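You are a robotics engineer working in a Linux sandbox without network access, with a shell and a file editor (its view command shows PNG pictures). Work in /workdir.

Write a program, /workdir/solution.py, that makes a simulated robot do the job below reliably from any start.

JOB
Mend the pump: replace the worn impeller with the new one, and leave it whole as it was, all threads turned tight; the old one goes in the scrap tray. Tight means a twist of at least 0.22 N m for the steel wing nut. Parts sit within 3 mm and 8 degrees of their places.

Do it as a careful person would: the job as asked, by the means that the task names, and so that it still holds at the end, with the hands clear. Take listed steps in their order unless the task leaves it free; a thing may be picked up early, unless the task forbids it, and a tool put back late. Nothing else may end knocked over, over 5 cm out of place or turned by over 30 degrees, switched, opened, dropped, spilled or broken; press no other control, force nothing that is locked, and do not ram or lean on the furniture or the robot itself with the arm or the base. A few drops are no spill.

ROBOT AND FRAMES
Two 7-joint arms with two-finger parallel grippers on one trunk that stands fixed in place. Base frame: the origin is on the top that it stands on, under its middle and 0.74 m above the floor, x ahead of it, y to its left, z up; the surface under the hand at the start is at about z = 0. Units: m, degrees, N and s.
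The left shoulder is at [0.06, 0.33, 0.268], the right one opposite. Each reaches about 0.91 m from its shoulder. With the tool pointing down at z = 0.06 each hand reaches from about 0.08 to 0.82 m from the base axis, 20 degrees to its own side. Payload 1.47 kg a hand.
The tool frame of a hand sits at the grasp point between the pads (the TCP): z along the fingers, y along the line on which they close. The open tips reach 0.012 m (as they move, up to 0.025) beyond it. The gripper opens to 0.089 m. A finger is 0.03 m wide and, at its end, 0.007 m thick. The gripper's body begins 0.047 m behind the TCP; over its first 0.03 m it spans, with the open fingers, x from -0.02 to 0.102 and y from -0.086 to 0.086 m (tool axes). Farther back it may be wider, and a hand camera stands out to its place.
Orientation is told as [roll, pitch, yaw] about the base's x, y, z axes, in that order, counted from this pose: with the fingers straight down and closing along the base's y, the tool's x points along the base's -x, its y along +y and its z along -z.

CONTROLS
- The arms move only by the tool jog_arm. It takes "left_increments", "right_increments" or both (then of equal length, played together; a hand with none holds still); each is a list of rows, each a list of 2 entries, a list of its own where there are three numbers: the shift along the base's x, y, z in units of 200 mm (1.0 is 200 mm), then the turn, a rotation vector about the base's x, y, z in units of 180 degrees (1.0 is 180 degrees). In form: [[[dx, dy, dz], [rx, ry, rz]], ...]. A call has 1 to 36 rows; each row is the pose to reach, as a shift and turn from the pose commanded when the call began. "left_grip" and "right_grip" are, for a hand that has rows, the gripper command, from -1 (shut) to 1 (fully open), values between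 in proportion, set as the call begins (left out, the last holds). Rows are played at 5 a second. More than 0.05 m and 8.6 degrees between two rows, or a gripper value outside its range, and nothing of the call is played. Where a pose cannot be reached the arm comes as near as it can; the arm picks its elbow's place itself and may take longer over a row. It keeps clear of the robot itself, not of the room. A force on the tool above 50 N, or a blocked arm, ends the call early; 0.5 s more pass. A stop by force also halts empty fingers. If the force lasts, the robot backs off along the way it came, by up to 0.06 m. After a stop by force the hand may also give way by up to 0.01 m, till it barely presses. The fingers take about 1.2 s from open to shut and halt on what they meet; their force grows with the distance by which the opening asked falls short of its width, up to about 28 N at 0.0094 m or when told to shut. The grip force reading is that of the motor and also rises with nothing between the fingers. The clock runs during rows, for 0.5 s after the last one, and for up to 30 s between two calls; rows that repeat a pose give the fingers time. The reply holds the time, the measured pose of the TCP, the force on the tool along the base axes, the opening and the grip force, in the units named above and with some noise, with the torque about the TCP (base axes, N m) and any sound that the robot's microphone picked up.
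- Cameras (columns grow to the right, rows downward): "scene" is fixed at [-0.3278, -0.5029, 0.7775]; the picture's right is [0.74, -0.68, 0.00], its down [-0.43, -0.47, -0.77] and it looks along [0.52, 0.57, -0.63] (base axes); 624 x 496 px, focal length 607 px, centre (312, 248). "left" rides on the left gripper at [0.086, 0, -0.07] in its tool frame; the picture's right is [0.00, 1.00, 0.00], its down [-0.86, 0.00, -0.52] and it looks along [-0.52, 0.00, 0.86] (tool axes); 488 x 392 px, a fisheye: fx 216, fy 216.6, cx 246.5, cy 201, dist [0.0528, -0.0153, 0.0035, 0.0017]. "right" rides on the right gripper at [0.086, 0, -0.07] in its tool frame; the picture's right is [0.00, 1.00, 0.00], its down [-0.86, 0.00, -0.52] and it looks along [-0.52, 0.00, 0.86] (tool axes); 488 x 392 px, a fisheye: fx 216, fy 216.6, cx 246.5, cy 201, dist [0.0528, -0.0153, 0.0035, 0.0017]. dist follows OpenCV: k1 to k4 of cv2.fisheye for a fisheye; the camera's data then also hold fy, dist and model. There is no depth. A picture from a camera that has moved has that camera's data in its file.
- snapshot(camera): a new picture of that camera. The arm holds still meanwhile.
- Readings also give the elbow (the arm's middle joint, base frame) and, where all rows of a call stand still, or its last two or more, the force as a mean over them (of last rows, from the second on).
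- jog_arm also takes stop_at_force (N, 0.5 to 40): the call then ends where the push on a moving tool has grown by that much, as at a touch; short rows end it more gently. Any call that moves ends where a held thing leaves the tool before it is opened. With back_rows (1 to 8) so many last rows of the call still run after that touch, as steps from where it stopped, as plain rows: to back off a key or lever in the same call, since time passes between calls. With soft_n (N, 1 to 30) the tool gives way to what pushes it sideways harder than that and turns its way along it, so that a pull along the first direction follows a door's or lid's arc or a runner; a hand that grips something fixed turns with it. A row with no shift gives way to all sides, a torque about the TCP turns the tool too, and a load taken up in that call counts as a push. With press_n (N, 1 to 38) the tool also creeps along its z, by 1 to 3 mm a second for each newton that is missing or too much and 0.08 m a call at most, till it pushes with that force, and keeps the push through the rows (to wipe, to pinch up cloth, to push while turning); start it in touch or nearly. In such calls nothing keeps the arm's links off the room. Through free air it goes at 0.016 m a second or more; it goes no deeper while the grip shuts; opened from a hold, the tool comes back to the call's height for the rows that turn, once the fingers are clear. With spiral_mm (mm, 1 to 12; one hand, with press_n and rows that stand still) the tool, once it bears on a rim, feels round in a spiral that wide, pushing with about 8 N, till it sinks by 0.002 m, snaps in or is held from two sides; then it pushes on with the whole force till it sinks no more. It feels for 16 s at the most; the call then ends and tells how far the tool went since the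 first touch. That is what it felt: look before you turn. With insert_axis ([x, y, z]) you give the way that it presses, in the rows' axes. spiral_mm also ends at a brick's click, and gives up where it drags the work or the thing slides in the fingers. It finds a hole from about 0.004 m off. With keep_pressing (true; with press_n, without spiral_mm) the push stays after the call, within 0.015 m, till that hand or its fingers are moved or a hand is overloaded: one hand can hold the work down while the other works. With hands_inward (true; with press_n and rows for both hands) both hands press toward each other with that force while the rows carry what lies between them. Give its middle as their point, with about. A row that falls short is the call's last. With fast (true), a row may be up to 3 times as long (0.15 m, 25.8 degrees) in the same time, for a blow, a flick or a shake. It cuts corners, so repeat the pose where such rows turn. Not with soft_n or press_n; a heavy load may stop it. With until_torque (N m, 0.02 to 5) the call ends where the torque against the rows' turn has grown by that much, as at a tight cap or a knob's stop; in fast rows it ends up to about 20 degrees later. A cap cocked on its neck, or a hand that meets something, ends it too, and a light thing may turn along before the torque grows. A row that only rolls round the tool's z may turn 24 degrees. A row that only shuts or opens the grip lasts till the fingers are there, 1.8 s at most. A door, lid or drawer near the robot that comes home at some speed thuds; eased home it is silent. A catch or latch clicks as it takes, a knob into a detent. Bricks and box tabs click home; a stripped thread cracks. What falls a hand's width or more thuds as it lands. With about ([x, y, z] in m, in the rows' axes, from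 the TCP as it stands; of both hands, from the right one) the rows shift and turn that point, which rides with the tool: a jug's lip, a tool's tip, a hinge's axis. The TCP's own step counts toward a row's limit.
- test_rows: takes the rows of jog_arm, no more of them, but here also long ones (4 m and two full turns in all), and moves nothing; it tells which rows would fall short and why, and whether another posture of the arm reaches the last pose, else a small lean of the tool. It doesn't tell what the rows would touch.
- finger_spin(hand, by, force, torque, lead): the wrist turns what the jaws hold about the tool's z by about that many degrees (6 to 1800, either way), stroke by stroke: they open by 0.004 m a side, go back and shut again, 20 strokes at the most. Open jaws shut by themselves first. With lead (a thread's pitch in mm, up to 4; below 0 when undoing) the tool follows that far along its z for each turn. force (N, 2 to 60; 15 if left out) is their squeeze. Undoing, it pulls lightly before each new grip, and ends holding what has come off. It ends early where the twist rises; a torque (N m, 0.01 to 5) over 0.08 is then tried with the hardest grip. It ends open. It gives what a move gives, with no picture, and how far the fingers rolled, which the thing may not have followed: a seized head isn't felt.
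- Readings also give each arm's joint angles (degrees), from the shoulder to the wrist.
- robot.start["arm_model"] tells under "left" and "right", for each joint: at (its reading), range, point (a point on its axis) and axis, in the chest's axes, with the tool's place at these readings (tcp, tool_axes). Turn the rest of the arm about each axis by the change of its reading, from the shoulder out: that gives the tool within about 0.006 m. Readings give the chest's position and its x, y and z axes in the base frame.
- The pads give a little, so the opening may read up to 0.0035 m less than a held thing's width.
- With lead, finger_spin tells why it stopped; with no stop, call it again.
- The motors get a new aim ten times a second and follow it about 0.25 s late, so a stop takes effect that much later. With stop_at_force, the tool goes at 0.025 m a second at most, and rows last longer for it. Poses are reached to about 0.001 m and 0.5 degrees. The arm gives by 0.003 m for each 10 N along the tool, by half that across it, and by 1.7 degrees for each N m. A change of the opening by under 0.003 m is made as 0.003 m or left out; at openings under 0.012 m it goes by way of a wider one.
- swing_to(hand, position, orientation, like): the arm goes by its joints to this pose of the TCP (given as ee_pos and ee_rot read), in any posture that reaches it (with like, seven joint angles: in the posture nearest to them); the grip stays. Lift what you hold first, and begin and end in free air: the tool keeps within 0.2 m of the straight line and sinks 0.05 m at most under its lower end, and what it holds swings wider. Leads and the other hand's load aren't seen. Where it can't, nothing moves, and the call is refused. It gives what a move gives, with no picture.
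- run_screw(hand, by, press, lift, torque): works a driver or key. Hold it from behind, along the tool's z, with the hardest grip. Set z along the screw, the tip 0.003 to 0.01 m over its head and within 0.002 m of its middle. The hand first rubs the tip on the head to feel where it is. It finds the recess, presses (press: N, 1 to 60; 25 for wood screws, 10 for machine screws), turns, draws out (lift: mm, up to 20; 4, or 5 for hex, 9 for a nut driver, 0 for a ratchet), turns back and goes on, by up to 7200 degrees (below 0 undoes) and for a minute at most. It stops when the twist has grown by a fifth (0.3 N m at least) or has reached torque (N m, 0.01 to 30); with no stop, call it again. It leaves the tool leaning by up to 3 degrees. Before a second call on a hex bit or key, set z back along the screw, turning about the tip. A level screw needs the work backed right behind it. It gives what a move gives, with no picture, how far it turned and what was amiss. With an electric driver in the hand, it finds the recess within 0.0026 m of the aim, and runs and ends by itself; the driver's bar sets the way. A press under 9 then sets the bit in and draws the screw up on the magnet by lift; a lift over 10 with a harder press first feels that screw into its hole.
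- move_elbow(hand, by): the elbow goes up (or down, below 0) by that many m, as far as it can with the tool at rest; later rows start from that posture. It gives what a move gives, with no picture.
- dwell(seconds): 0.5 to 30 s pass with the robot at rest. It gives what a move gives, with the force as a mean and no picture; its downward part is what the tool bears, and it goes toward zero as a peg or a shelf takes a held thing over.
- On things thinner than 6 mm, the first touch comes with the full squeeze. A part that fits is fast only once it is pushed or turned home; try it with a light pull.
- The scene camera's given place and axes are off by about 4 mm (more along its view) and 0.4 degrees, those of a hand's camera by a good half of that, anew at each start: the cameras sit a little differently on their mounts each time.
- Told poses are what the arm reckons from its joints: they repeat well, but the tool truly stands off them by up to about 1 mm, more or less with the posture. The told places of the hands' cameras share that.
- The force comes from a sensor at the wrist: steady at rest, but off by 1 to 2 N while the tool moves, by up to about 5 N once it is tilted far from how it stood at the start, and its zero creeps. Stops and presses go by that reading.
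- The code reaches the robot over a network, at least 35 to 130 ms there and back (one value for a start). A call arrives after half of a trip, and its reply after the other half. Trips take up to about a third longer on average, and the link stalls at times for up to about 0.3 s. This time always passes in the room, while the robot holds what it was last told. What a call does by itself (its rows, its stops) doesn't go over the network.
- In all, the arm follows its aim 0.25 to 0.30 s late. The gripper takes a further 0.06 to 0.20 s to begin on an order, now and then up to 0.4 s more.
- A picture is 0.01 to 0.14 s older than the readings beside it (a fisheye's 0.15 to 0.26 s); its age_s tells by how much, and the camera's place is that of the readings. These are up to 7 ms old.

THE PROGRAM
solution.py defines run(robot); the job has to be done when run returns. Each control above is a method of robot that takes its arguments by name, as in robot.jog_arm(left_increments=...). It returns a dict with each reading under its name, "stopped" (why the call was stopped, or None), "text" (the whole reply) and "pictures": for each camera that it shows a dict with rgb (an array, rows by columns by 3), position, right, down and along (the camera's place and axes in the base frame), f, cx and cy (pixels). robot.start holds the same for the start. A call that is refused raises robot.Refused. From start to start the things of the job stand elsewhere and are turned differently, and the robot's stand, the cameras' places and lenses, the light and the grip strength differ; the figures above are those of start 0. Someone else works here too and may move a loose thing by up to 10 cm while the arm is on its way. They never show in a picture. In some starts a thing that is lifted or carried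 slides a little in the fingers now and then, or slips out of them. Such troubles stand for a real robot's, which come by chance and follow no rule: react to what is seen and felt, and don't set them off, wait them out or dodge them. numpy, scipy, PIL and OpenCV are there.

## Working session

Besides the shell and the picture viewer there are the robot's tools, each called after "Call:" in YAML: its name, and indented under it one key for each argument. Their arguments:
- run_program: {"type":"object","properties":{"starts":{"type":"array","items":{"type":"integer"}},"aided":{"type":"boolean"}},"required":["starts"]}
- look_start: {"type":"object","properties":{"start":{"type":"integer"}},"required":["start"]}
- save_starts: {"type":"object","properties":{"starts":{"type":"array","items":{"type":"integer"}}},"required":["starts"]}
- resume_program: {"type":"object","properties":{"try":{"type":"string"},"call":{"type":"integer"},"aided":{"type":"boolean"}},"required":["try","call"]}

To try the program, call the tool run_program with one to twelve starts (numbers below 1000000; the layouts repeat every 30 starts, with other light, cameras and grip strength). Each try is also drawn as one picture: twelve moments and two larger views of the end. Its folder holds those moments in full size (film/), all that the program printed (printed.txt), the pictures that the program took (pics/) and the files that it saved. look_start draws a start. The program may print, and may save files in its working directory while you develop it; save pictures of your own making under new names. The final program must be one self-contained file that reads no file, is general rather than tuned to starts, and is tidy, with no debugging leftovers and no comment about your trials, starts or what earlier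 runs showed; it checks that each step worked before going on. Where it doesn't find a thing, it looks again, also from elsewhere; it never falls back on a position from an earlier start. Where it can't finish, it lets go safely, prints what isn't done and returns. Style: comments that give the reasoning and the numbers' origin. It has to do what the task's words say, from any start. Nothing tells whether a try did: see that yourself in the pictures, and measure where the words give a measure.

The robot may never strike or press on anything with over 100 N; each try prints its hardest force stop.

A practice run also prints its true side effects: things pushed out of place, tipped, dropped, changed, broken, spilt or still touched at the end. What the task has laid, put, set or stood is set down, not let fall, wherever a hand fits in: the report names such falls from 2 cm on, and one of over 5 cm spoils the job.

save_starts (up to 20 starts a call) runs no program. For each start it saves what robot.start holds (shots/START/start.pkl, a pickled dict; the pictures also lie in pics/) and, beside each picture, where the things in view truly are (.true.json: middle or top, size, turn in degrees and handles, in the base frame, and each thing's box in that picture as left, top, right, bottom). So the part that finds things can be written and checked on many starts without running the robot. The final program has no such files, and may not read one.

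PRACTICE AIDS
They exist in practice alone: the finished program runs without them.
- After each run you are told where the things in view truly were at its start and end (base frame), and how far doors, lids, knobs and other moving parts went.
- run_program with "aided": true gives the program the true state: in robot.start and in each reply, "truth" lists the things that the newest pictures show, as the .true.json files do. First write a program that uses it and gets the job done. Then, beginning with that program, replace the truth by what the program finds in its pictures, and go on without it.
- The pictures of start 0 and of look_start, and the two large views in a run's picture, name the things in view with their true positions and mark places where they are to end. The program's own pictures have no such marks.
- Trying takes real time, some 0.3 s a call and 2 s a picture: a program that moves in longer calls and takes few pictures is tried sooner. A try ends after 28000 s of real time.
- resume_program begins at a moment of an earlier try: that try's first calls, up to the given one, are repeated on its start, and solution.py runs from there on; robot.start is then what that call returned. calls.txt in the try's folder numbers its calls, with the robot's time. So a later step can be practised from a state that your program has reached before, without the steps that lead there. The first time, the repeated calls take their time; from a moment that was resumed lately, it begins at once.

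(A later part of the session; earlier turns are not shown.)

```bash
cd /workdir; cut -c1-200 runs/022_start3/out.txt
```

```text
over 13.9 [0.1753, 0.0493, 0.2998] [0.1, 0.1, -107.0] [47.4, -17.6, 22.4, 121.6, 6.8, 74.7, -6.0] [0.0169, -0.3469, 0.5619]
up 14.8 [0.1755, 0.0492, 0.2999] [0.1, 0.2, -107.0] [47.4, -17.6, 22.3, 121.7, 6.8, 74.6, -6.0] [0.0169, -0.3482, 0.562]
 0.0888
right_grip_force: 0.1
right_joint angles: [47.4, -17.6, 22.3, 121.7, 6.8, 74.6, -6.0]
right_elbow: [0.0169, -0.3482, 0.562]
right hand out of reach, approached as far as the arm can: row 1
chest position: [-0.0, -0.0002, 0.2678]
chest axes: [[1.0, 0.0, 0.0], [0.0, 1.0, 0.0], [0.0, 0.0, 1.0]]
up2 15.7 [0.1755, 0.0493, 0.2999] [0.1, 0.2, -107.0] [47.4, -17.6, 22.3, 121.6, 6.8, 74.6, -6.0] [0.0169, -0.3482, 0.562]
0.05 -60 -60  -- -- -- right hand would fall short: row 2, 3 (row 2: the arm would meet the robot's body; short by 0.006 m and 18.0 degrees; no clear pos
0.05 -60 -30  ok ok -- right hand would fall short: row 3 (row 3: joint 7 at its end (1 is at the shoulder); short by 0.028 m and 0.0 degrees; no clear p
0.05 -60 0  -- -- -- right hand would fall short: row 2, 3 (row 2: the arm would meet the robot's body; short by 0.008 m and 24.0 degrees; another post
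0.05 -60 30  ok ok ok 
0.05 -60 60  ok ok ok 
0.05 -60 90  ok ok ok 
0.05 60 -60  -- -- -- right hand would fall short: row 2, 3 (row 2: the arm would meet the robot's body; short by 0.014 m and 45.0 degrees; no clear pos
0.05 60 -30  ok ok ok 
0.05 60 0  ok ok -- right hand would fall short: row 2, 3 (row 2: joint 6 at its end (1 is at the shoulder); short by 0.005 m and 13.0 degrees; anothe
0.05 60 30  ok ok ok 
0.05 60 60  ok ok ok 
0.05 60 90  ok ok ok 
0.05 180 -60  -- -- -- right hand would fall short: row 2, 3 (row 2: the arm would meet the robot's body; short by 0.022 m and 67.0 degrees; no clear pos
0.05 180 -30  ok -- -- right hand would fall short: row 3 (row 3: the arm would meet the robot's body; short by 0.035 m and 0.0 degrees; no clear posture
0.05 180 0  ok -- -- right hand would fall short: row 2, 3 (row 2: joint 4, 7 at its end (1 is at the shoulder); short by 0.005 m and 9.0 degrees; anot
0.05 180 30  ok ok ok 
0.05 180 60  ok ok ok 
0.05 180 90  ok ok ok 
0.0 -60 -60  ok ok ok 
0.0 -60 -30  -- -- -- right hand would fall short: row 2, 3 (row 2: joint 4 at its end (1 is at the shoulder); short by 0.014 m and 40.0 degrees; no cle
0.0 -60 0  -- -- -- right hand would fall short: row 2, 3 (row 2: joint 2, 4 at its end (1 is at the shoulder); short by 0.017 m and 46.0 degrees; no 
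0.0 -60 30  ok -- -- right hand would fall short: row 2, 3 (row 2: the arm would meet the robot's body; short by 0.006 m and 18.0 degrees; another post
0.0 -60 60  ok ok ok 
0.0 -60 90  ok ok ok 
```

```bash
cd /workdir && wc -l src/*.py && cat src/a_head.py src/b_shape.py
```

```text
   80 src/a_head.py
  113 src/b_shape.py
  205 src/c_view.py
  139 src/d_arm.py
  558 src/e_job.py
    2 src/f_run.py
 1097 total
"""Mend the pump: take it apart, scrap the worn impeller and build it up again round the new one.

The order is that of the pump's leaflet. From the top down there are three wing nuts, the strainer,
the wear ring, the housing (its gasket comes along under it), the snap cap and the impeller. The
right hand does all the work. It finds each part with its own camera just before it takes it, and
looks at it again once it has let go.

Lengths are in m, angles in degrees and forces in N; places are in the base frame. The parts' sizes
and colours are measured from close-up pictures of them.
"""
from contextlib import suppress
from dataclasses import dataclass
from functools import partial
from itertools import chain
from typing import Callable

import cv2
import numpy as np
from scipy import ndimage
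from scipy.optimize import least_squares
from scipy.spatial.transform import Rotation

UP = np.array([0.0, 0.0, 1.0])
STILL = (np.zeros(3), np.zeros(3))

# The robot, from its description.
SHOULDER = np.array([0.06, -0.33])
CAMERA_OFFSET = 0.086
FULL_OPENING = 0.089
FINGER_TIP = 0.025  # how far half-shut fingers reach beyond the TCP
MOST_TWIST = 150  # of the last wrist joint, whose range is 175 either way

# The pump and the room.
STUD_CIRCLE = 0.062
STUD_TOP = 0.175
STRAINER_TOP = 0.167
PITCH = 0.001
THREAD_TURNS = 6  # from a nut's seat to the end of its stud's thread
TRAY_FLOOR = 0.004
OVER_PUMP = 0.205  # 0.018 over the wings of the nuts
OVER_ALL = 0.285  # 0.02 over the standing leaflets, the tallest things on the table
WALL = 0.62  # x; the wall behind the table is too near the wood's colour to be told by it

TIGHT = 0.4  # N m: the 0.22 asked for, with room for the wrist sensor's error and for settling
TRIES = 5  # for each step

# Hand places and yaws from which the camera sees all of the table that the right arm can work on,
# and each bit of it from two sides.
LOOKOUTS = [(np.array([0.42, -0.33, 0.33]), -180), (np.array([0.45, -0.30, 0.33]), -100),
            (np.array([0.20, -0.12, 0.33]), -125), (np.array([0.25, 0.20, 0.33]), -110)]


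class Trouble(Exception):
    """A step did not work, and may be tried again."""


def unit(degrees):
    angle = np.radians(degrees)
    return np.stack([np.cos(angle), np.sin(angle)], -1)


def wrap(degrees, period=360):
    return (degrees + period / 2) % period - period / 2


def length(vectors):
    return np.linalg.norm(vectors, axis=-1)


def point(xy, z):
    """Points from places on the table's plan and their heights."""
    xy = np.asarray(xy, float)
    return np.concatenate([xy, np.broadcast_to(z, xy.shape[:-1])[..., None]], -1)


def square(centre, span, step):
    offsets = np.arange(-span, span, step)
    return centre + np.stack(np.meshgrid(offsets, offsets, indexing='ij'), -1)


# ---------------------------------------------------------------------------------------- shapes
# A shape is a table of edge points: in each row a place (3 numbers) and the edge's direction (3).
# Its origin is the middle of the part's foot. A pose is (x, y, height of the foot, yaw).

def circle(z, radius, centre=(0.0, 0.0)):
    """A level circle. Small ones get more than their share of rows, or they would not count."""
    angles = np.linspace(0, 360, int(10 + 1200 * radius), endpoint=False)
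    return np.c_[point(centre + radius * unit(angles), z), point(unit(angles + 90), 0)]


def strip(corners, half_width, spacing=0.0025):
    """The two long edges of a strip that runs through these corners."""
    rows = []
    for start, end in zip(np.array(corners)[:-1], np.array(corners)[1:]):
        along = (end - start) / length(end - start)
        aside = np.cross(UP, along) / length(along[:2])
        for place in np.linspace(start, end, 2 * round(length(end - start) / spacing) + 1)[1::2]:
            rows += [np.r_[place + side * half_width * aside, along] for side in (-1, 1)]
    return np.array(rows)


def pipe(bearing, start, end, z, radius):
    """The sides of a level pipe that points away from the axis, and the top half of its mouth."""
    cos, sin = unit(np.arange(0, 181, 15)).T
    mouth = np.c_[end + 0 * cos, radius * cos, z + radius * sin, 0 * cos, -sin, cos]
    return placed(np.r_[strip([(start, 0, z), (end, 0, z)], radius), mouth], (0, 0, 0, bearing))[0]


def stud(centre, sight):
    """The outline of a 6 mm stud's upper part, for an eye that looks along sight."""
    aside = 0.003 * np.array([-sight[1], sight[0]]) / length(sight)
    sides = [np.r_[centre + side * aside, z, UP]
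             for side in (-1, 1) for z in np.arange(0.14, STUD_TOP - 0.001, 0.002)]
    return np.r_[sides, circle(STUD_TOP - 0.001, 0.003, centre)]


def placed(edges, poses):
    """The edges at each of the poses."""
    poses = np.atleast_2d(poses)
    turn = np.exp(1j * np.radians(poses[:, 3:]))
    place, along = turn * (edges[:, 0] + 1j * edges[:, 1]), turn * (edges[:, 3] + 1j * edges[:, 4])
    return np.stack(np.broadcast_arrays(
        place.real + poses[:, :1], place.imag + poses[:, 1:2], edges[:, 2] + poses[:, 2:3],
        along.real, along.imag, edges[:, 5]), -1)


def around(count, *edges):
    """So many copies of the edges, evenly round the axis."""
    poses = [(0, 0, 0, 360 * k / count) for k in range(count)]
    return placed(np.vstack(edges), poses).reshape(-1, 6)


def lattice(pose, steps, counts):
    """The poses up to so many steps to either side of this one."""
    axes = [value + step * np.arange(-count, count + 1)
            for value, step, count in zip(pose, steps, counts)]
    return np.stack(np.meshgrid(*axes), -1).reshape(-1, 4)


@dataclass
class Shape:
    radius: float  # of the whole part
    face: tuple  # height and radius of a circle on which its colour shows from above
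    rims: np.ndarray  # edges round the axis, which tell the place
    marks: np.ndarray = None  # edges that tell the yaw
    period: float = 0  # the turn after which it looks the same; 0 if it is round


STUD = (STUD_CIRCLE, 0.0)
OUTLET = pipe(-60, 0.058, 0.086, 0.02, 0.0112)
NUT = Shape(0.018, (0.012, 0.0056), np.r_[circle(0.012, 0.0075), circle(0.012, 0.0037)],
            around(2, strip([(0.008, 0, 0.013), (0.0165, 0, 0.0195)], 0.0018, 0.002)), 180)
STRAINER = Shape(0.073, (0.028, 0.04), np.r_[circle(0.028, 0.073), circle(0.05, 0.015)],
                 around(3, circle(0.028, 0.004, STUD)), 120)
RING = Shape(0.029, (0.014, 0.022), np.r_[circle(0.014, 0.0285), circle(0.014, 0.015)])
HOUSING = Shape(0.088, (0.04, 0.04),
                np.r_[circle(0.055, 0.025), circle(0.055, 0.02), circle(0.039, 0.053)],
                np.r_[around(3, circle(0.011, 0.004, STUD), circle(0.011, 0.009, STUD)), OUTLET], 360)
CAP = Shape(0.009, (0.012, 0.005), circle(0.012, 0.009))
IMPELLER = Shape(0.038, (0.008, 0.025),
                 np.r_[circle(0.026, 0.011), circle(0.026, 0.0042), circle(0.002, 0.038)],
                 around(6, strip([(0.0175, -0.014, 0.0135), (0.0268, -0.0133, 0.0135),
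                                  (0.0363, -0.0073, 0.0135)], 0.0013, 0.004)), 60)
MOTOR = Shape(0.074, (0.106, 0.03), np.r_[circle(0.1, 0.074), circle(0.106, 0.046)])


@dataclass(eq=False)
class Part:
    """A part of the pump: its measures, and where it was last seen, held or put."""
    name: str
    shape: Shape
    colour: Callable
    seat: float  # the height of its foot on the pump
    clear: float = 0.0  # the height of the top of what it slides on
    hold: float = 0.0  # the TCP over its foot: the fingertips stay just off what lies under them
    width: float = 0.0  # of what the fingers close on
    opening: float = FULL_OPENING  # leaves some 8 mm a side
    stud: int = None  # for a nut, which stud it belongs on
    fitted: bool = True  # on the pump, and not loose
    turns: float = 0.0  # for a nut, how far it is undone
    xy: np.ndarray = None
    foot: float = 0.0
    yaw: float = 0.0
    home_yaw: float = None  # how it sat at first, from the first stud's bearing
    spot: np.ndarray = None  # where it is to be laid down, with the hand at this yaw and lean
    hand_yaw: float = None
    lean: float = 0.0

    @property
    def is_nut(self):
        return self.stud is not None
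```

```bash
cd /workdir && cat src/c_view.py
```

```text
# ---------------------------------------------------------------------------------------- seeing

CELL = 0.005
GRID = square(np.array([0.3, -0.1]), 0.52, CELL)[32:-28]  # the table from the trunk to the wall
FOUND = 0.8  # an edge score: a part in its right place gives over 1, chance edges under 0.7


class View:
    """One picture of the hand's fisheye camera; mount corrects its told place and axes."""

    def __init__(self, picture, mount):
        self.picture = picture
        self.aim(mount)
        self.rgb = cv2.GaussianBlur(picture['rgb'].astype(np.float32), (0, 0), 0.7)
        # Each pixel's slope as a complex number, squared so that light-to-dark and dark-to-light
        # are alike, and scaled by the slopes nearby so that the lighting drops out. The 12 is about
        # what grain and wood grain give, and keeps them from counting as edges.
        dx, dy = (cv2.Scharr(self.rgb, -1, *order) / 32 for order in ((1, 0), (0, 1)))
        level = cv2.GaussianBlur((dx * dx + dy * dy).sum(2), (0, 0), 2.5) + 12
        self.slopes = ((dx + 1j * dy) ** 2).sum(2) / level
        brown = self.brownness(point(GRID, 0))
        self.wood = np.median(brown[brown > 0.27])

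    def aim(self, mount):
        told = np.array([self.picture[key] for key in ('right', 'down', 'along')], float)
        self.eye = np.array(self.picture['position']) + mount[:3] @ told
        self.axes = Rotation.from_rotvec(mount[3:]).as_matrix() @ told

    def pixels(self, points):
        """Column + 1j * row of each point; the lens ends at 1.1 rad from its axis."""
        lens, seen = self.picture, (points - self.eye) @ self.axes.T
        aside = np.hypot(seen[..., 0], seen[..., 1]) + 1e-12
        angle = np.arctan2(aside, seen[..., 2])
        bent = np.where(angle < 1.1, angle * np.polyval([*lens['dist'][::-1], 1], angle ** 2), 9)
        return (lens['cx'] + lens['f'] * bent / aside * seen[..., 0]
                + 1j * (lens['cy'] + lens['fy'] * bent / aside * seen[..., 1]))

    def step_at(self, place):
        """A search step that cannot jump over an edge there: most of a pixel."""
        return 0.8 * length(place - self.eye) / self.picture['f']

    @staticmethod
    def read(image, pixels):
        return cv2.remap(image, pixels.real.astype(np.float32), pixels.imag.astype(np.float32),
                         cv2.INTER_CUBIC)

    # Colours are told by red = log(R / G) and yellow = log(G / B), which shade does not change.
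    # Wood has about (0.3, 0.4), steel and plastic (0.1, 0.1), brass and the cap (0.3, over 0.8),
    # rust (0.5, 0.6) and the tray (0.9, 0.2). The limits lie midway between these.

    def tints(self, points):
        """Red and yellow at a table of points; NaN where it is too dark or out of sight."""
        rgb = self.read(self.rgb, self.pixels(points))
        level = np.log(np.where(rgb[..., 1:2] > 8, np.maximum(rgb, 0) + 4, np.nan))
        return level[..., 0] - level[..., 1], level[..., 1] - level[..., 2]

    def brownness(self, points):
        """NaN for colours that are no shade of brown or grey."""
        red, yellow = self.tints(points)
        return np.where((red < 0.7) & (yellow < red + 0.3), (red + yellow) / 2, np.nan)

    def paleness(self, points):
        """Reckoned from the wood in the same picture, so that a colour cast drops out."""
        return np.nan_to_num(self.wood - self.brownness(points), nan=1.0)

    def is_grey(self, points):
        return abs(self.paleness(points) - 0.3) < 0.2

    def is_rusty(self, points):
        return self.paleness(points) < -0.06

    def is_yellow(self, points):
        red, yellow = self.tints(points)
        return (yellow > red + 0.35) & (red > -0.1)

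    def is_red(self, points):
        red, yellow = self.tints(points)
        return (red > 0.6) & (yellow < red - 0.3)

    def is_reddish(self, points):
        """Redder than most of these points: enough for a line that is blurred with its ground."""
        red, yellow = self.tints(points)
        return (red - yellow > np.nanmedian(red - yellow) + 0.25) & (red > 0.3)

    def shows_colour(self, part, feet):
        """Whether most of the part's face has its colour, for a table of places of its foot."""
        z, radius = part.shape.face
        face = point(radius * unit(np.arange(0, 360, 45)), z)
        return np.mean([part.colour(self, feet + offset) for offset in face], 0) > 0.5

    def confirms(self, part, pose, score):
        return score > FOUND and self.shows_colour(part, pose[None, None, :3]).all()

    def match(self, edges, poses):
        """For each pose, how well the picture's edges lie on these and run the same way."""
        scores, poses = [], np.atleast_2d(poses)
        for some in np.array_split(poses, len(poses) // 2000 + 1):
            rows = placed(edges, some)
            pixels = self.pixels(rows[..., :3])
            way = self.pixels(rows[..., :3] + 0.0005 * rows[..., 3:]) - pixels + 1e-9
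            seen = self.read(self.slopes.real, pixels) + 1j * self.read(self.slopes.imag, pixels)
            scores.append(-(seen * way.conj() / way).real.mean(1))
        return np.concatenate(scores)

    def best(self, edges, poses):
        return poses[self.match(edges, poses).argmax()]

    def polish(self, edges, pose, steps):
        for share in (0.5, 0.2, 0.08):
            pose = self.best(edges, lattice(pose, share * steps, 2 * (steps > 0)))
        return pose, self.match(edges, pose)[0]

    def centre(self, shape, guess, span, depth=0.0):
        """The pose within span (and depth in height) of guess where the rims fit, and its score."""
        step = self.step_at(guess[:3])
        steps = step * np.array([1, 1, 2 * bool(depth), 0])
        counts = np.round(np.array([span, span, depth / 2, 0]) / step)
        return self.polish(shape.rims, self.best(shape.rims, lattice(guess, steps, counts)), steps)

    def fit(self, shape, guess, span):
        """The same with the yaw, where the shape has one."""
        pose, score = self.centre(shape, guess, span)
        if not shape.period:
            return pose, score
        step = self.step_at(guess[:3])
        steps = np.array([step, step, 0, np.degrees(step / shape.radius)])
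        turns = lattice(pose, steps, (0, 0, 0, int(shape.period / 2 / steps[3]) + 1))
        return self.polish(np.r_[shape.rims, shape.marks], self.best(shape.marks, turns), steps)

    def sightings(self, part, floor_at):
        """Poses in this view that look like the part, best first; floor_at is NaN where it can't lie."""
        below = self.eye[:2]
        places = square(below, 0.28, self.step_at(point(below, 0)))
        feet = point(places, floor_at(places))
        feet = feet[self.shows_colour(part, np.nan_to_num(feet)) & np.isfinite(feet[..., 2])]
        found = []
        if len(feet):
            poses = np.c_[feet, np.zeros(len(feet))]
            poses = poses[np.argsort(-self.match(part.shape.rims, poses))]
            while len(poses) and len(found) < 6:
                found.append(self.fit(part.shape, poses[0], 0.002))
                poses = poses[length(poses[:, :2] - poses[0, :2]) > part.shape.radius]
        return sorted(found, key=lambda pair: -pair[1])

    def tray(self):
        """The middle of the red tray (0.125 by 0.115) if all of it shows, else None."""
        labels, count = ndimage.label(self.is_red(point(GRID, 0.02)))
        for label in range(1, count + 1):
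            cells = GRID[labels == label].astype(np.float32)
            middle, sides, _ = cv2.minAreaRect(cells)
            if 0.103 < min(sides) and max(sides) < 0.14 and len(cells) * CELL ** 2 > 0.006:
                return np.array(middle)
        return None


def gap(mask):
    """Each cell's distance from the mask."""
    return ndimage.distance_transform_edt(~mask) * CELL


def sample(field, xy):
    cells = (xy.reshape(-1, 2) - GRID[0, 0]) / CELL
    return ndimage.map_coordinates(field, cells.T, order=1, mode='nearest').reshape(xy.shape[:-1])


class Table:
    """A plan of the table: each cell's distance from anything on it, and from tall things."""

    def __init__(self, views, pump, low_things):
        # Things hide other cells in each view, so a cell is bare if two views show wood there, or
        # three nearly so (a sheen makes wood paler). Specks under 0.024 wide are noise.
        pale = np.sort([view.paleness(point(GRID, 0)) for view in views], 0)
        wood = (pale[1] < 0.08) | (pale[2] < 0.18)
        taken = gap(gap(ndimage.median_filter(~wood, 3)) > 0.012) > 0.012
        wall, self.pump = GRID[..., 0] > WALL, pump
        # A cream label passes for wood too, so whatever a red border encloses is filled in. Such
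        # a thin line shows only from nearby.
        red = np.any([view.is_reddish(point(GRID, 0.015)) & (length(GRID - view.eye[:2]) < 0.42)
                      for view in views], 0)
        self.bare = gap(taken | wall | (gap(gap(red) > 0.035) > 0.035))
        # Whatever else is over 0.08 wide is taken to be tall. The arm avoids the robot by itself.
        taken &= (GRID[..., 0] > 0.13) & (length(GRID - pump) > 0.11)
        for xy, radius in low_things:
            self.bare = np.minimum(self.bare, length(GRID - xy) - 0.7 * radius)
            taken &= length(GRID - xy) > radius
        self.tall = gap(wall | taken & (gap(gap(~taken) > 0.04) < 0.065))

    def mark(self, xy):
        """Note that something has come to lie here."""
        self.bare = np.minimum(self.bare, length(GRID - xy) - 0.03)

    def hand_room(self, xy, yaw, lean):
        """The least gap from tall things and the pump to the hand: wrist, camera and two sides."""
        ahead, aside, tilt = unit(yaw), unit(yaw + 90), np.sin(np.radians(lean))
        discs = [(xy - 0.15 * tilt * ahead, 0.055), (xy - (CAMERA_OFFSET + 0.16 * tilt) * ahead, 0.025),
                 (xy + 0.055 * aside, 0.03), (xy - 0.055 * aside, 0.03)]
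        return np.min([np.minimum(sample(self.tall, centre), length(centre - self.pump) - 0.085) - radius
                       for centre, radius in discs], 0)

    def cruise(self, start, end):
        """The height to keep on this way; the hand is 0.105 wide of its TCP at most."""
        room = sample(self.tall, np.linspace(start, end, 30)).min()
        return OVER_PUMP if room > 0.115 else OVER_ALL
```

```bash
cd /workdir && cat src/d_arm.py
```

```text
# ---------------------------------------------------------------------------------------- moving

def attitude(yaw, lean):
    """The hand's turn from straight down; a lean takes the wrist toward the camera's side."""
    return Rotation.from_euler('yz', [-lean, yaw], degrees=True)


def easy_yaw(xy):
    """The yaw at which the last wrist joint is in the middle of its range."""
    dx, dy = xy[:2] - SHOULDER
    return np.degrees(np.arctan2(dy, dx)) - 180


def backed_off(target, yaw, lean, rise):
    """The place so much higher than target, back along the fingers."""
    back = attitude(yaw, lean).apply(UP)
    return target + back * rise / back[2]


def increments(rows):
    """Rows of shift and turn in the units of jog_arm."""
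    return [[(shift / 0.2).tolist(), (turn / 180).tolist()] for shift, turn in rows]


class Arm:
    """The right arm. Moves are reckoned from the measured pose, so errors do not add up."""

    def __init__(self, robot):
        self.robot = robot
        self.reply = robot.start
        self.opening = FULL_OPENING
        self.load = None
        self.snapped = False

    @property
    def pos(self):
        return np.array(self.reply['right_ee_pos'])

    @property
    def yaw(self):
        """Not wrapped: the wrist joint tells which turn the hand is in."""
        rough = easy_yaw(self.pos) - self.reply['right_joint angles'][6]
        return rough + wrap(self.reply['right_ee_rot'][2] - rough)

    @property
    def lean(self):
        """Leans come in steps of 4 degrees, which keeps the reading's noise out."""
        return -4.0 * round(self.reply['right_ee_rot'][1] / 4)

    @property
    def width(self):
        return self.reply['right_grip_width']

    @property
    def push(self):
        return self.reply['right_wrist_force'][2]

    def row_to(self, target, yaw, lean):
        now = Rotation.from_euler('xyz', self.reply['right_ee_rot'], degrees=True)
        return target - self.pos, (attitude(yaw, lean) * now.inv()).as_rotvec(degrees=True)

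    def jog(self, rows, **options):
        """Play the rows and see that the load is still held; true if the call was stopped."""
        self.reply = self.robot.jog_arm(right_increments=increments(rows), **options)
        self.snapped |= 'snap' in self.reply['text']
        part = self.load
        if part and not part.fitted:
            part.xy = self.pos[:2]
        if part and ('left the tool' in self.reply['text'] or self.width < part.width - 0.005):
            self.load = None
            raise Trouble(f'the {part.name} slipped out of the fingers')
        return bool(self.reply['stopped'])

    def reaches(self, way, yaw, lean):
        """The first row goes half the way, so that a turn of over 180 is tried the right way round."""
        half = self.row_to((self.pos + way[0]) / 2, (self.yaw + yaw) / 2, lean)
        rows = increments([half] + [self.row_to(place, yaw, lean) for place in way])
        return 'every row is in reach' in self.robot.test_rows(right_increments=rows)['text']

    def move(self, target, yaw=None, lean=None, **options):
        """Go straight, in rows under the limits of 0.05 m and 8.6 degrees and calls under 180."""
        start = np.r_[self.pos, self.yaw, self.lean]
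        end = np.r_[target, start[3] if yaw is None else yaw, self.lean if lean is None else lean]
        steps = int(max(length((end - start)[:3]) / 0.04, length((end - start)[3:]) / 7.5)) + 1
        for leg in np.array_split(np.linspace(start, end, steps + 1)[1:], (steps + 19) // 20):
            stopped = self.jog([self.row_to(pose[:3], *pose[3:]) for pose in leg], **options)
            if stopped or length(self.pos - leg[-1, :3]) > 0.012:
                raise Trouble(f'the hand did not get to {np.round(leg[-1, :3], 3)}')

    def back_off(self, rise):
        self.move(backed_off(self.pos, self.yaw, self.lean, rise))

    def settle(self, target, yaw=None, within=0.0004):
        """Take out the millimetre that a move leaves; in part steps, as the joints stick a little."""
        for _ in range(3):
            shift, turn = self.row_to(target, self.yaw if yaw is None else yaw, self.lean)
            if length(shift[:2]) < within and abs(shift[2]) < 2 * within and length(turn) < 0.4:
                return
            self.jog([(0.7 * shift, 0.7 * turn)])

    def feel(self, shift, force, step):
        """Move till the push has grown by force; true at a touch."""
        steps = min(int(length(shift) / step) + 1, 36)
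        rows = [(shift * (i + 1) / steps, np.zeros(3)) for i in range(steps)]
        return self.jog(rows, stop_at_force=force)

    def feel_to(self, z, force, step):
        return self.feel(UP * (z - self.pos[2]), force, step)

    def nudge(self, rise):
        """The second row stands still, so the force is read as a mean."""
        self.jog([(UP * rise, np.zeros(3))] * 2)

    def spiral(self):
        self.jog([STILL] * 2, press_n=8, spiral_mm=3, insert_axis=[0, 0, -1])

    def roll(self, degrees, rise=0.0, step=23.0, **options):
        """Turn about the vertical; rows that only roll may be 24 degrees long, others 8.6."""
        steps = min(int(abs(degrees) / (min(step, 8) if self.lean else step)) + 1, 36)
        shares = np.arange(1, steps + 1) / steps
        return self.jog([(UP * rise * share, UP * degrees * share) for share in shares], **options)

    def open(self, opening):
        self.load, self.opening = None, opening
        if abs(self.width - opening) > 0.003:
            self.jog([STILL], right_grip=2 * opening / FULL_OPENING - 1)

    def grip(self, part):
        self.jog([STILL], right_grip=-1)
        if abs(self.width - part.width) > 0.003:
            raise Trouble(f'the fingers shut to {self.width} m, not on the {part.name}')
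        self.load, part.lean = part, self.lean

    def picture(self):
        """A picture is up to 0.26 s older than its pose, so the arm rests first."""
        self.reply = self.robot.dwell(seconds=0.5)
        return self.robot.snapshot(camera='right')['pictures']['right']
```

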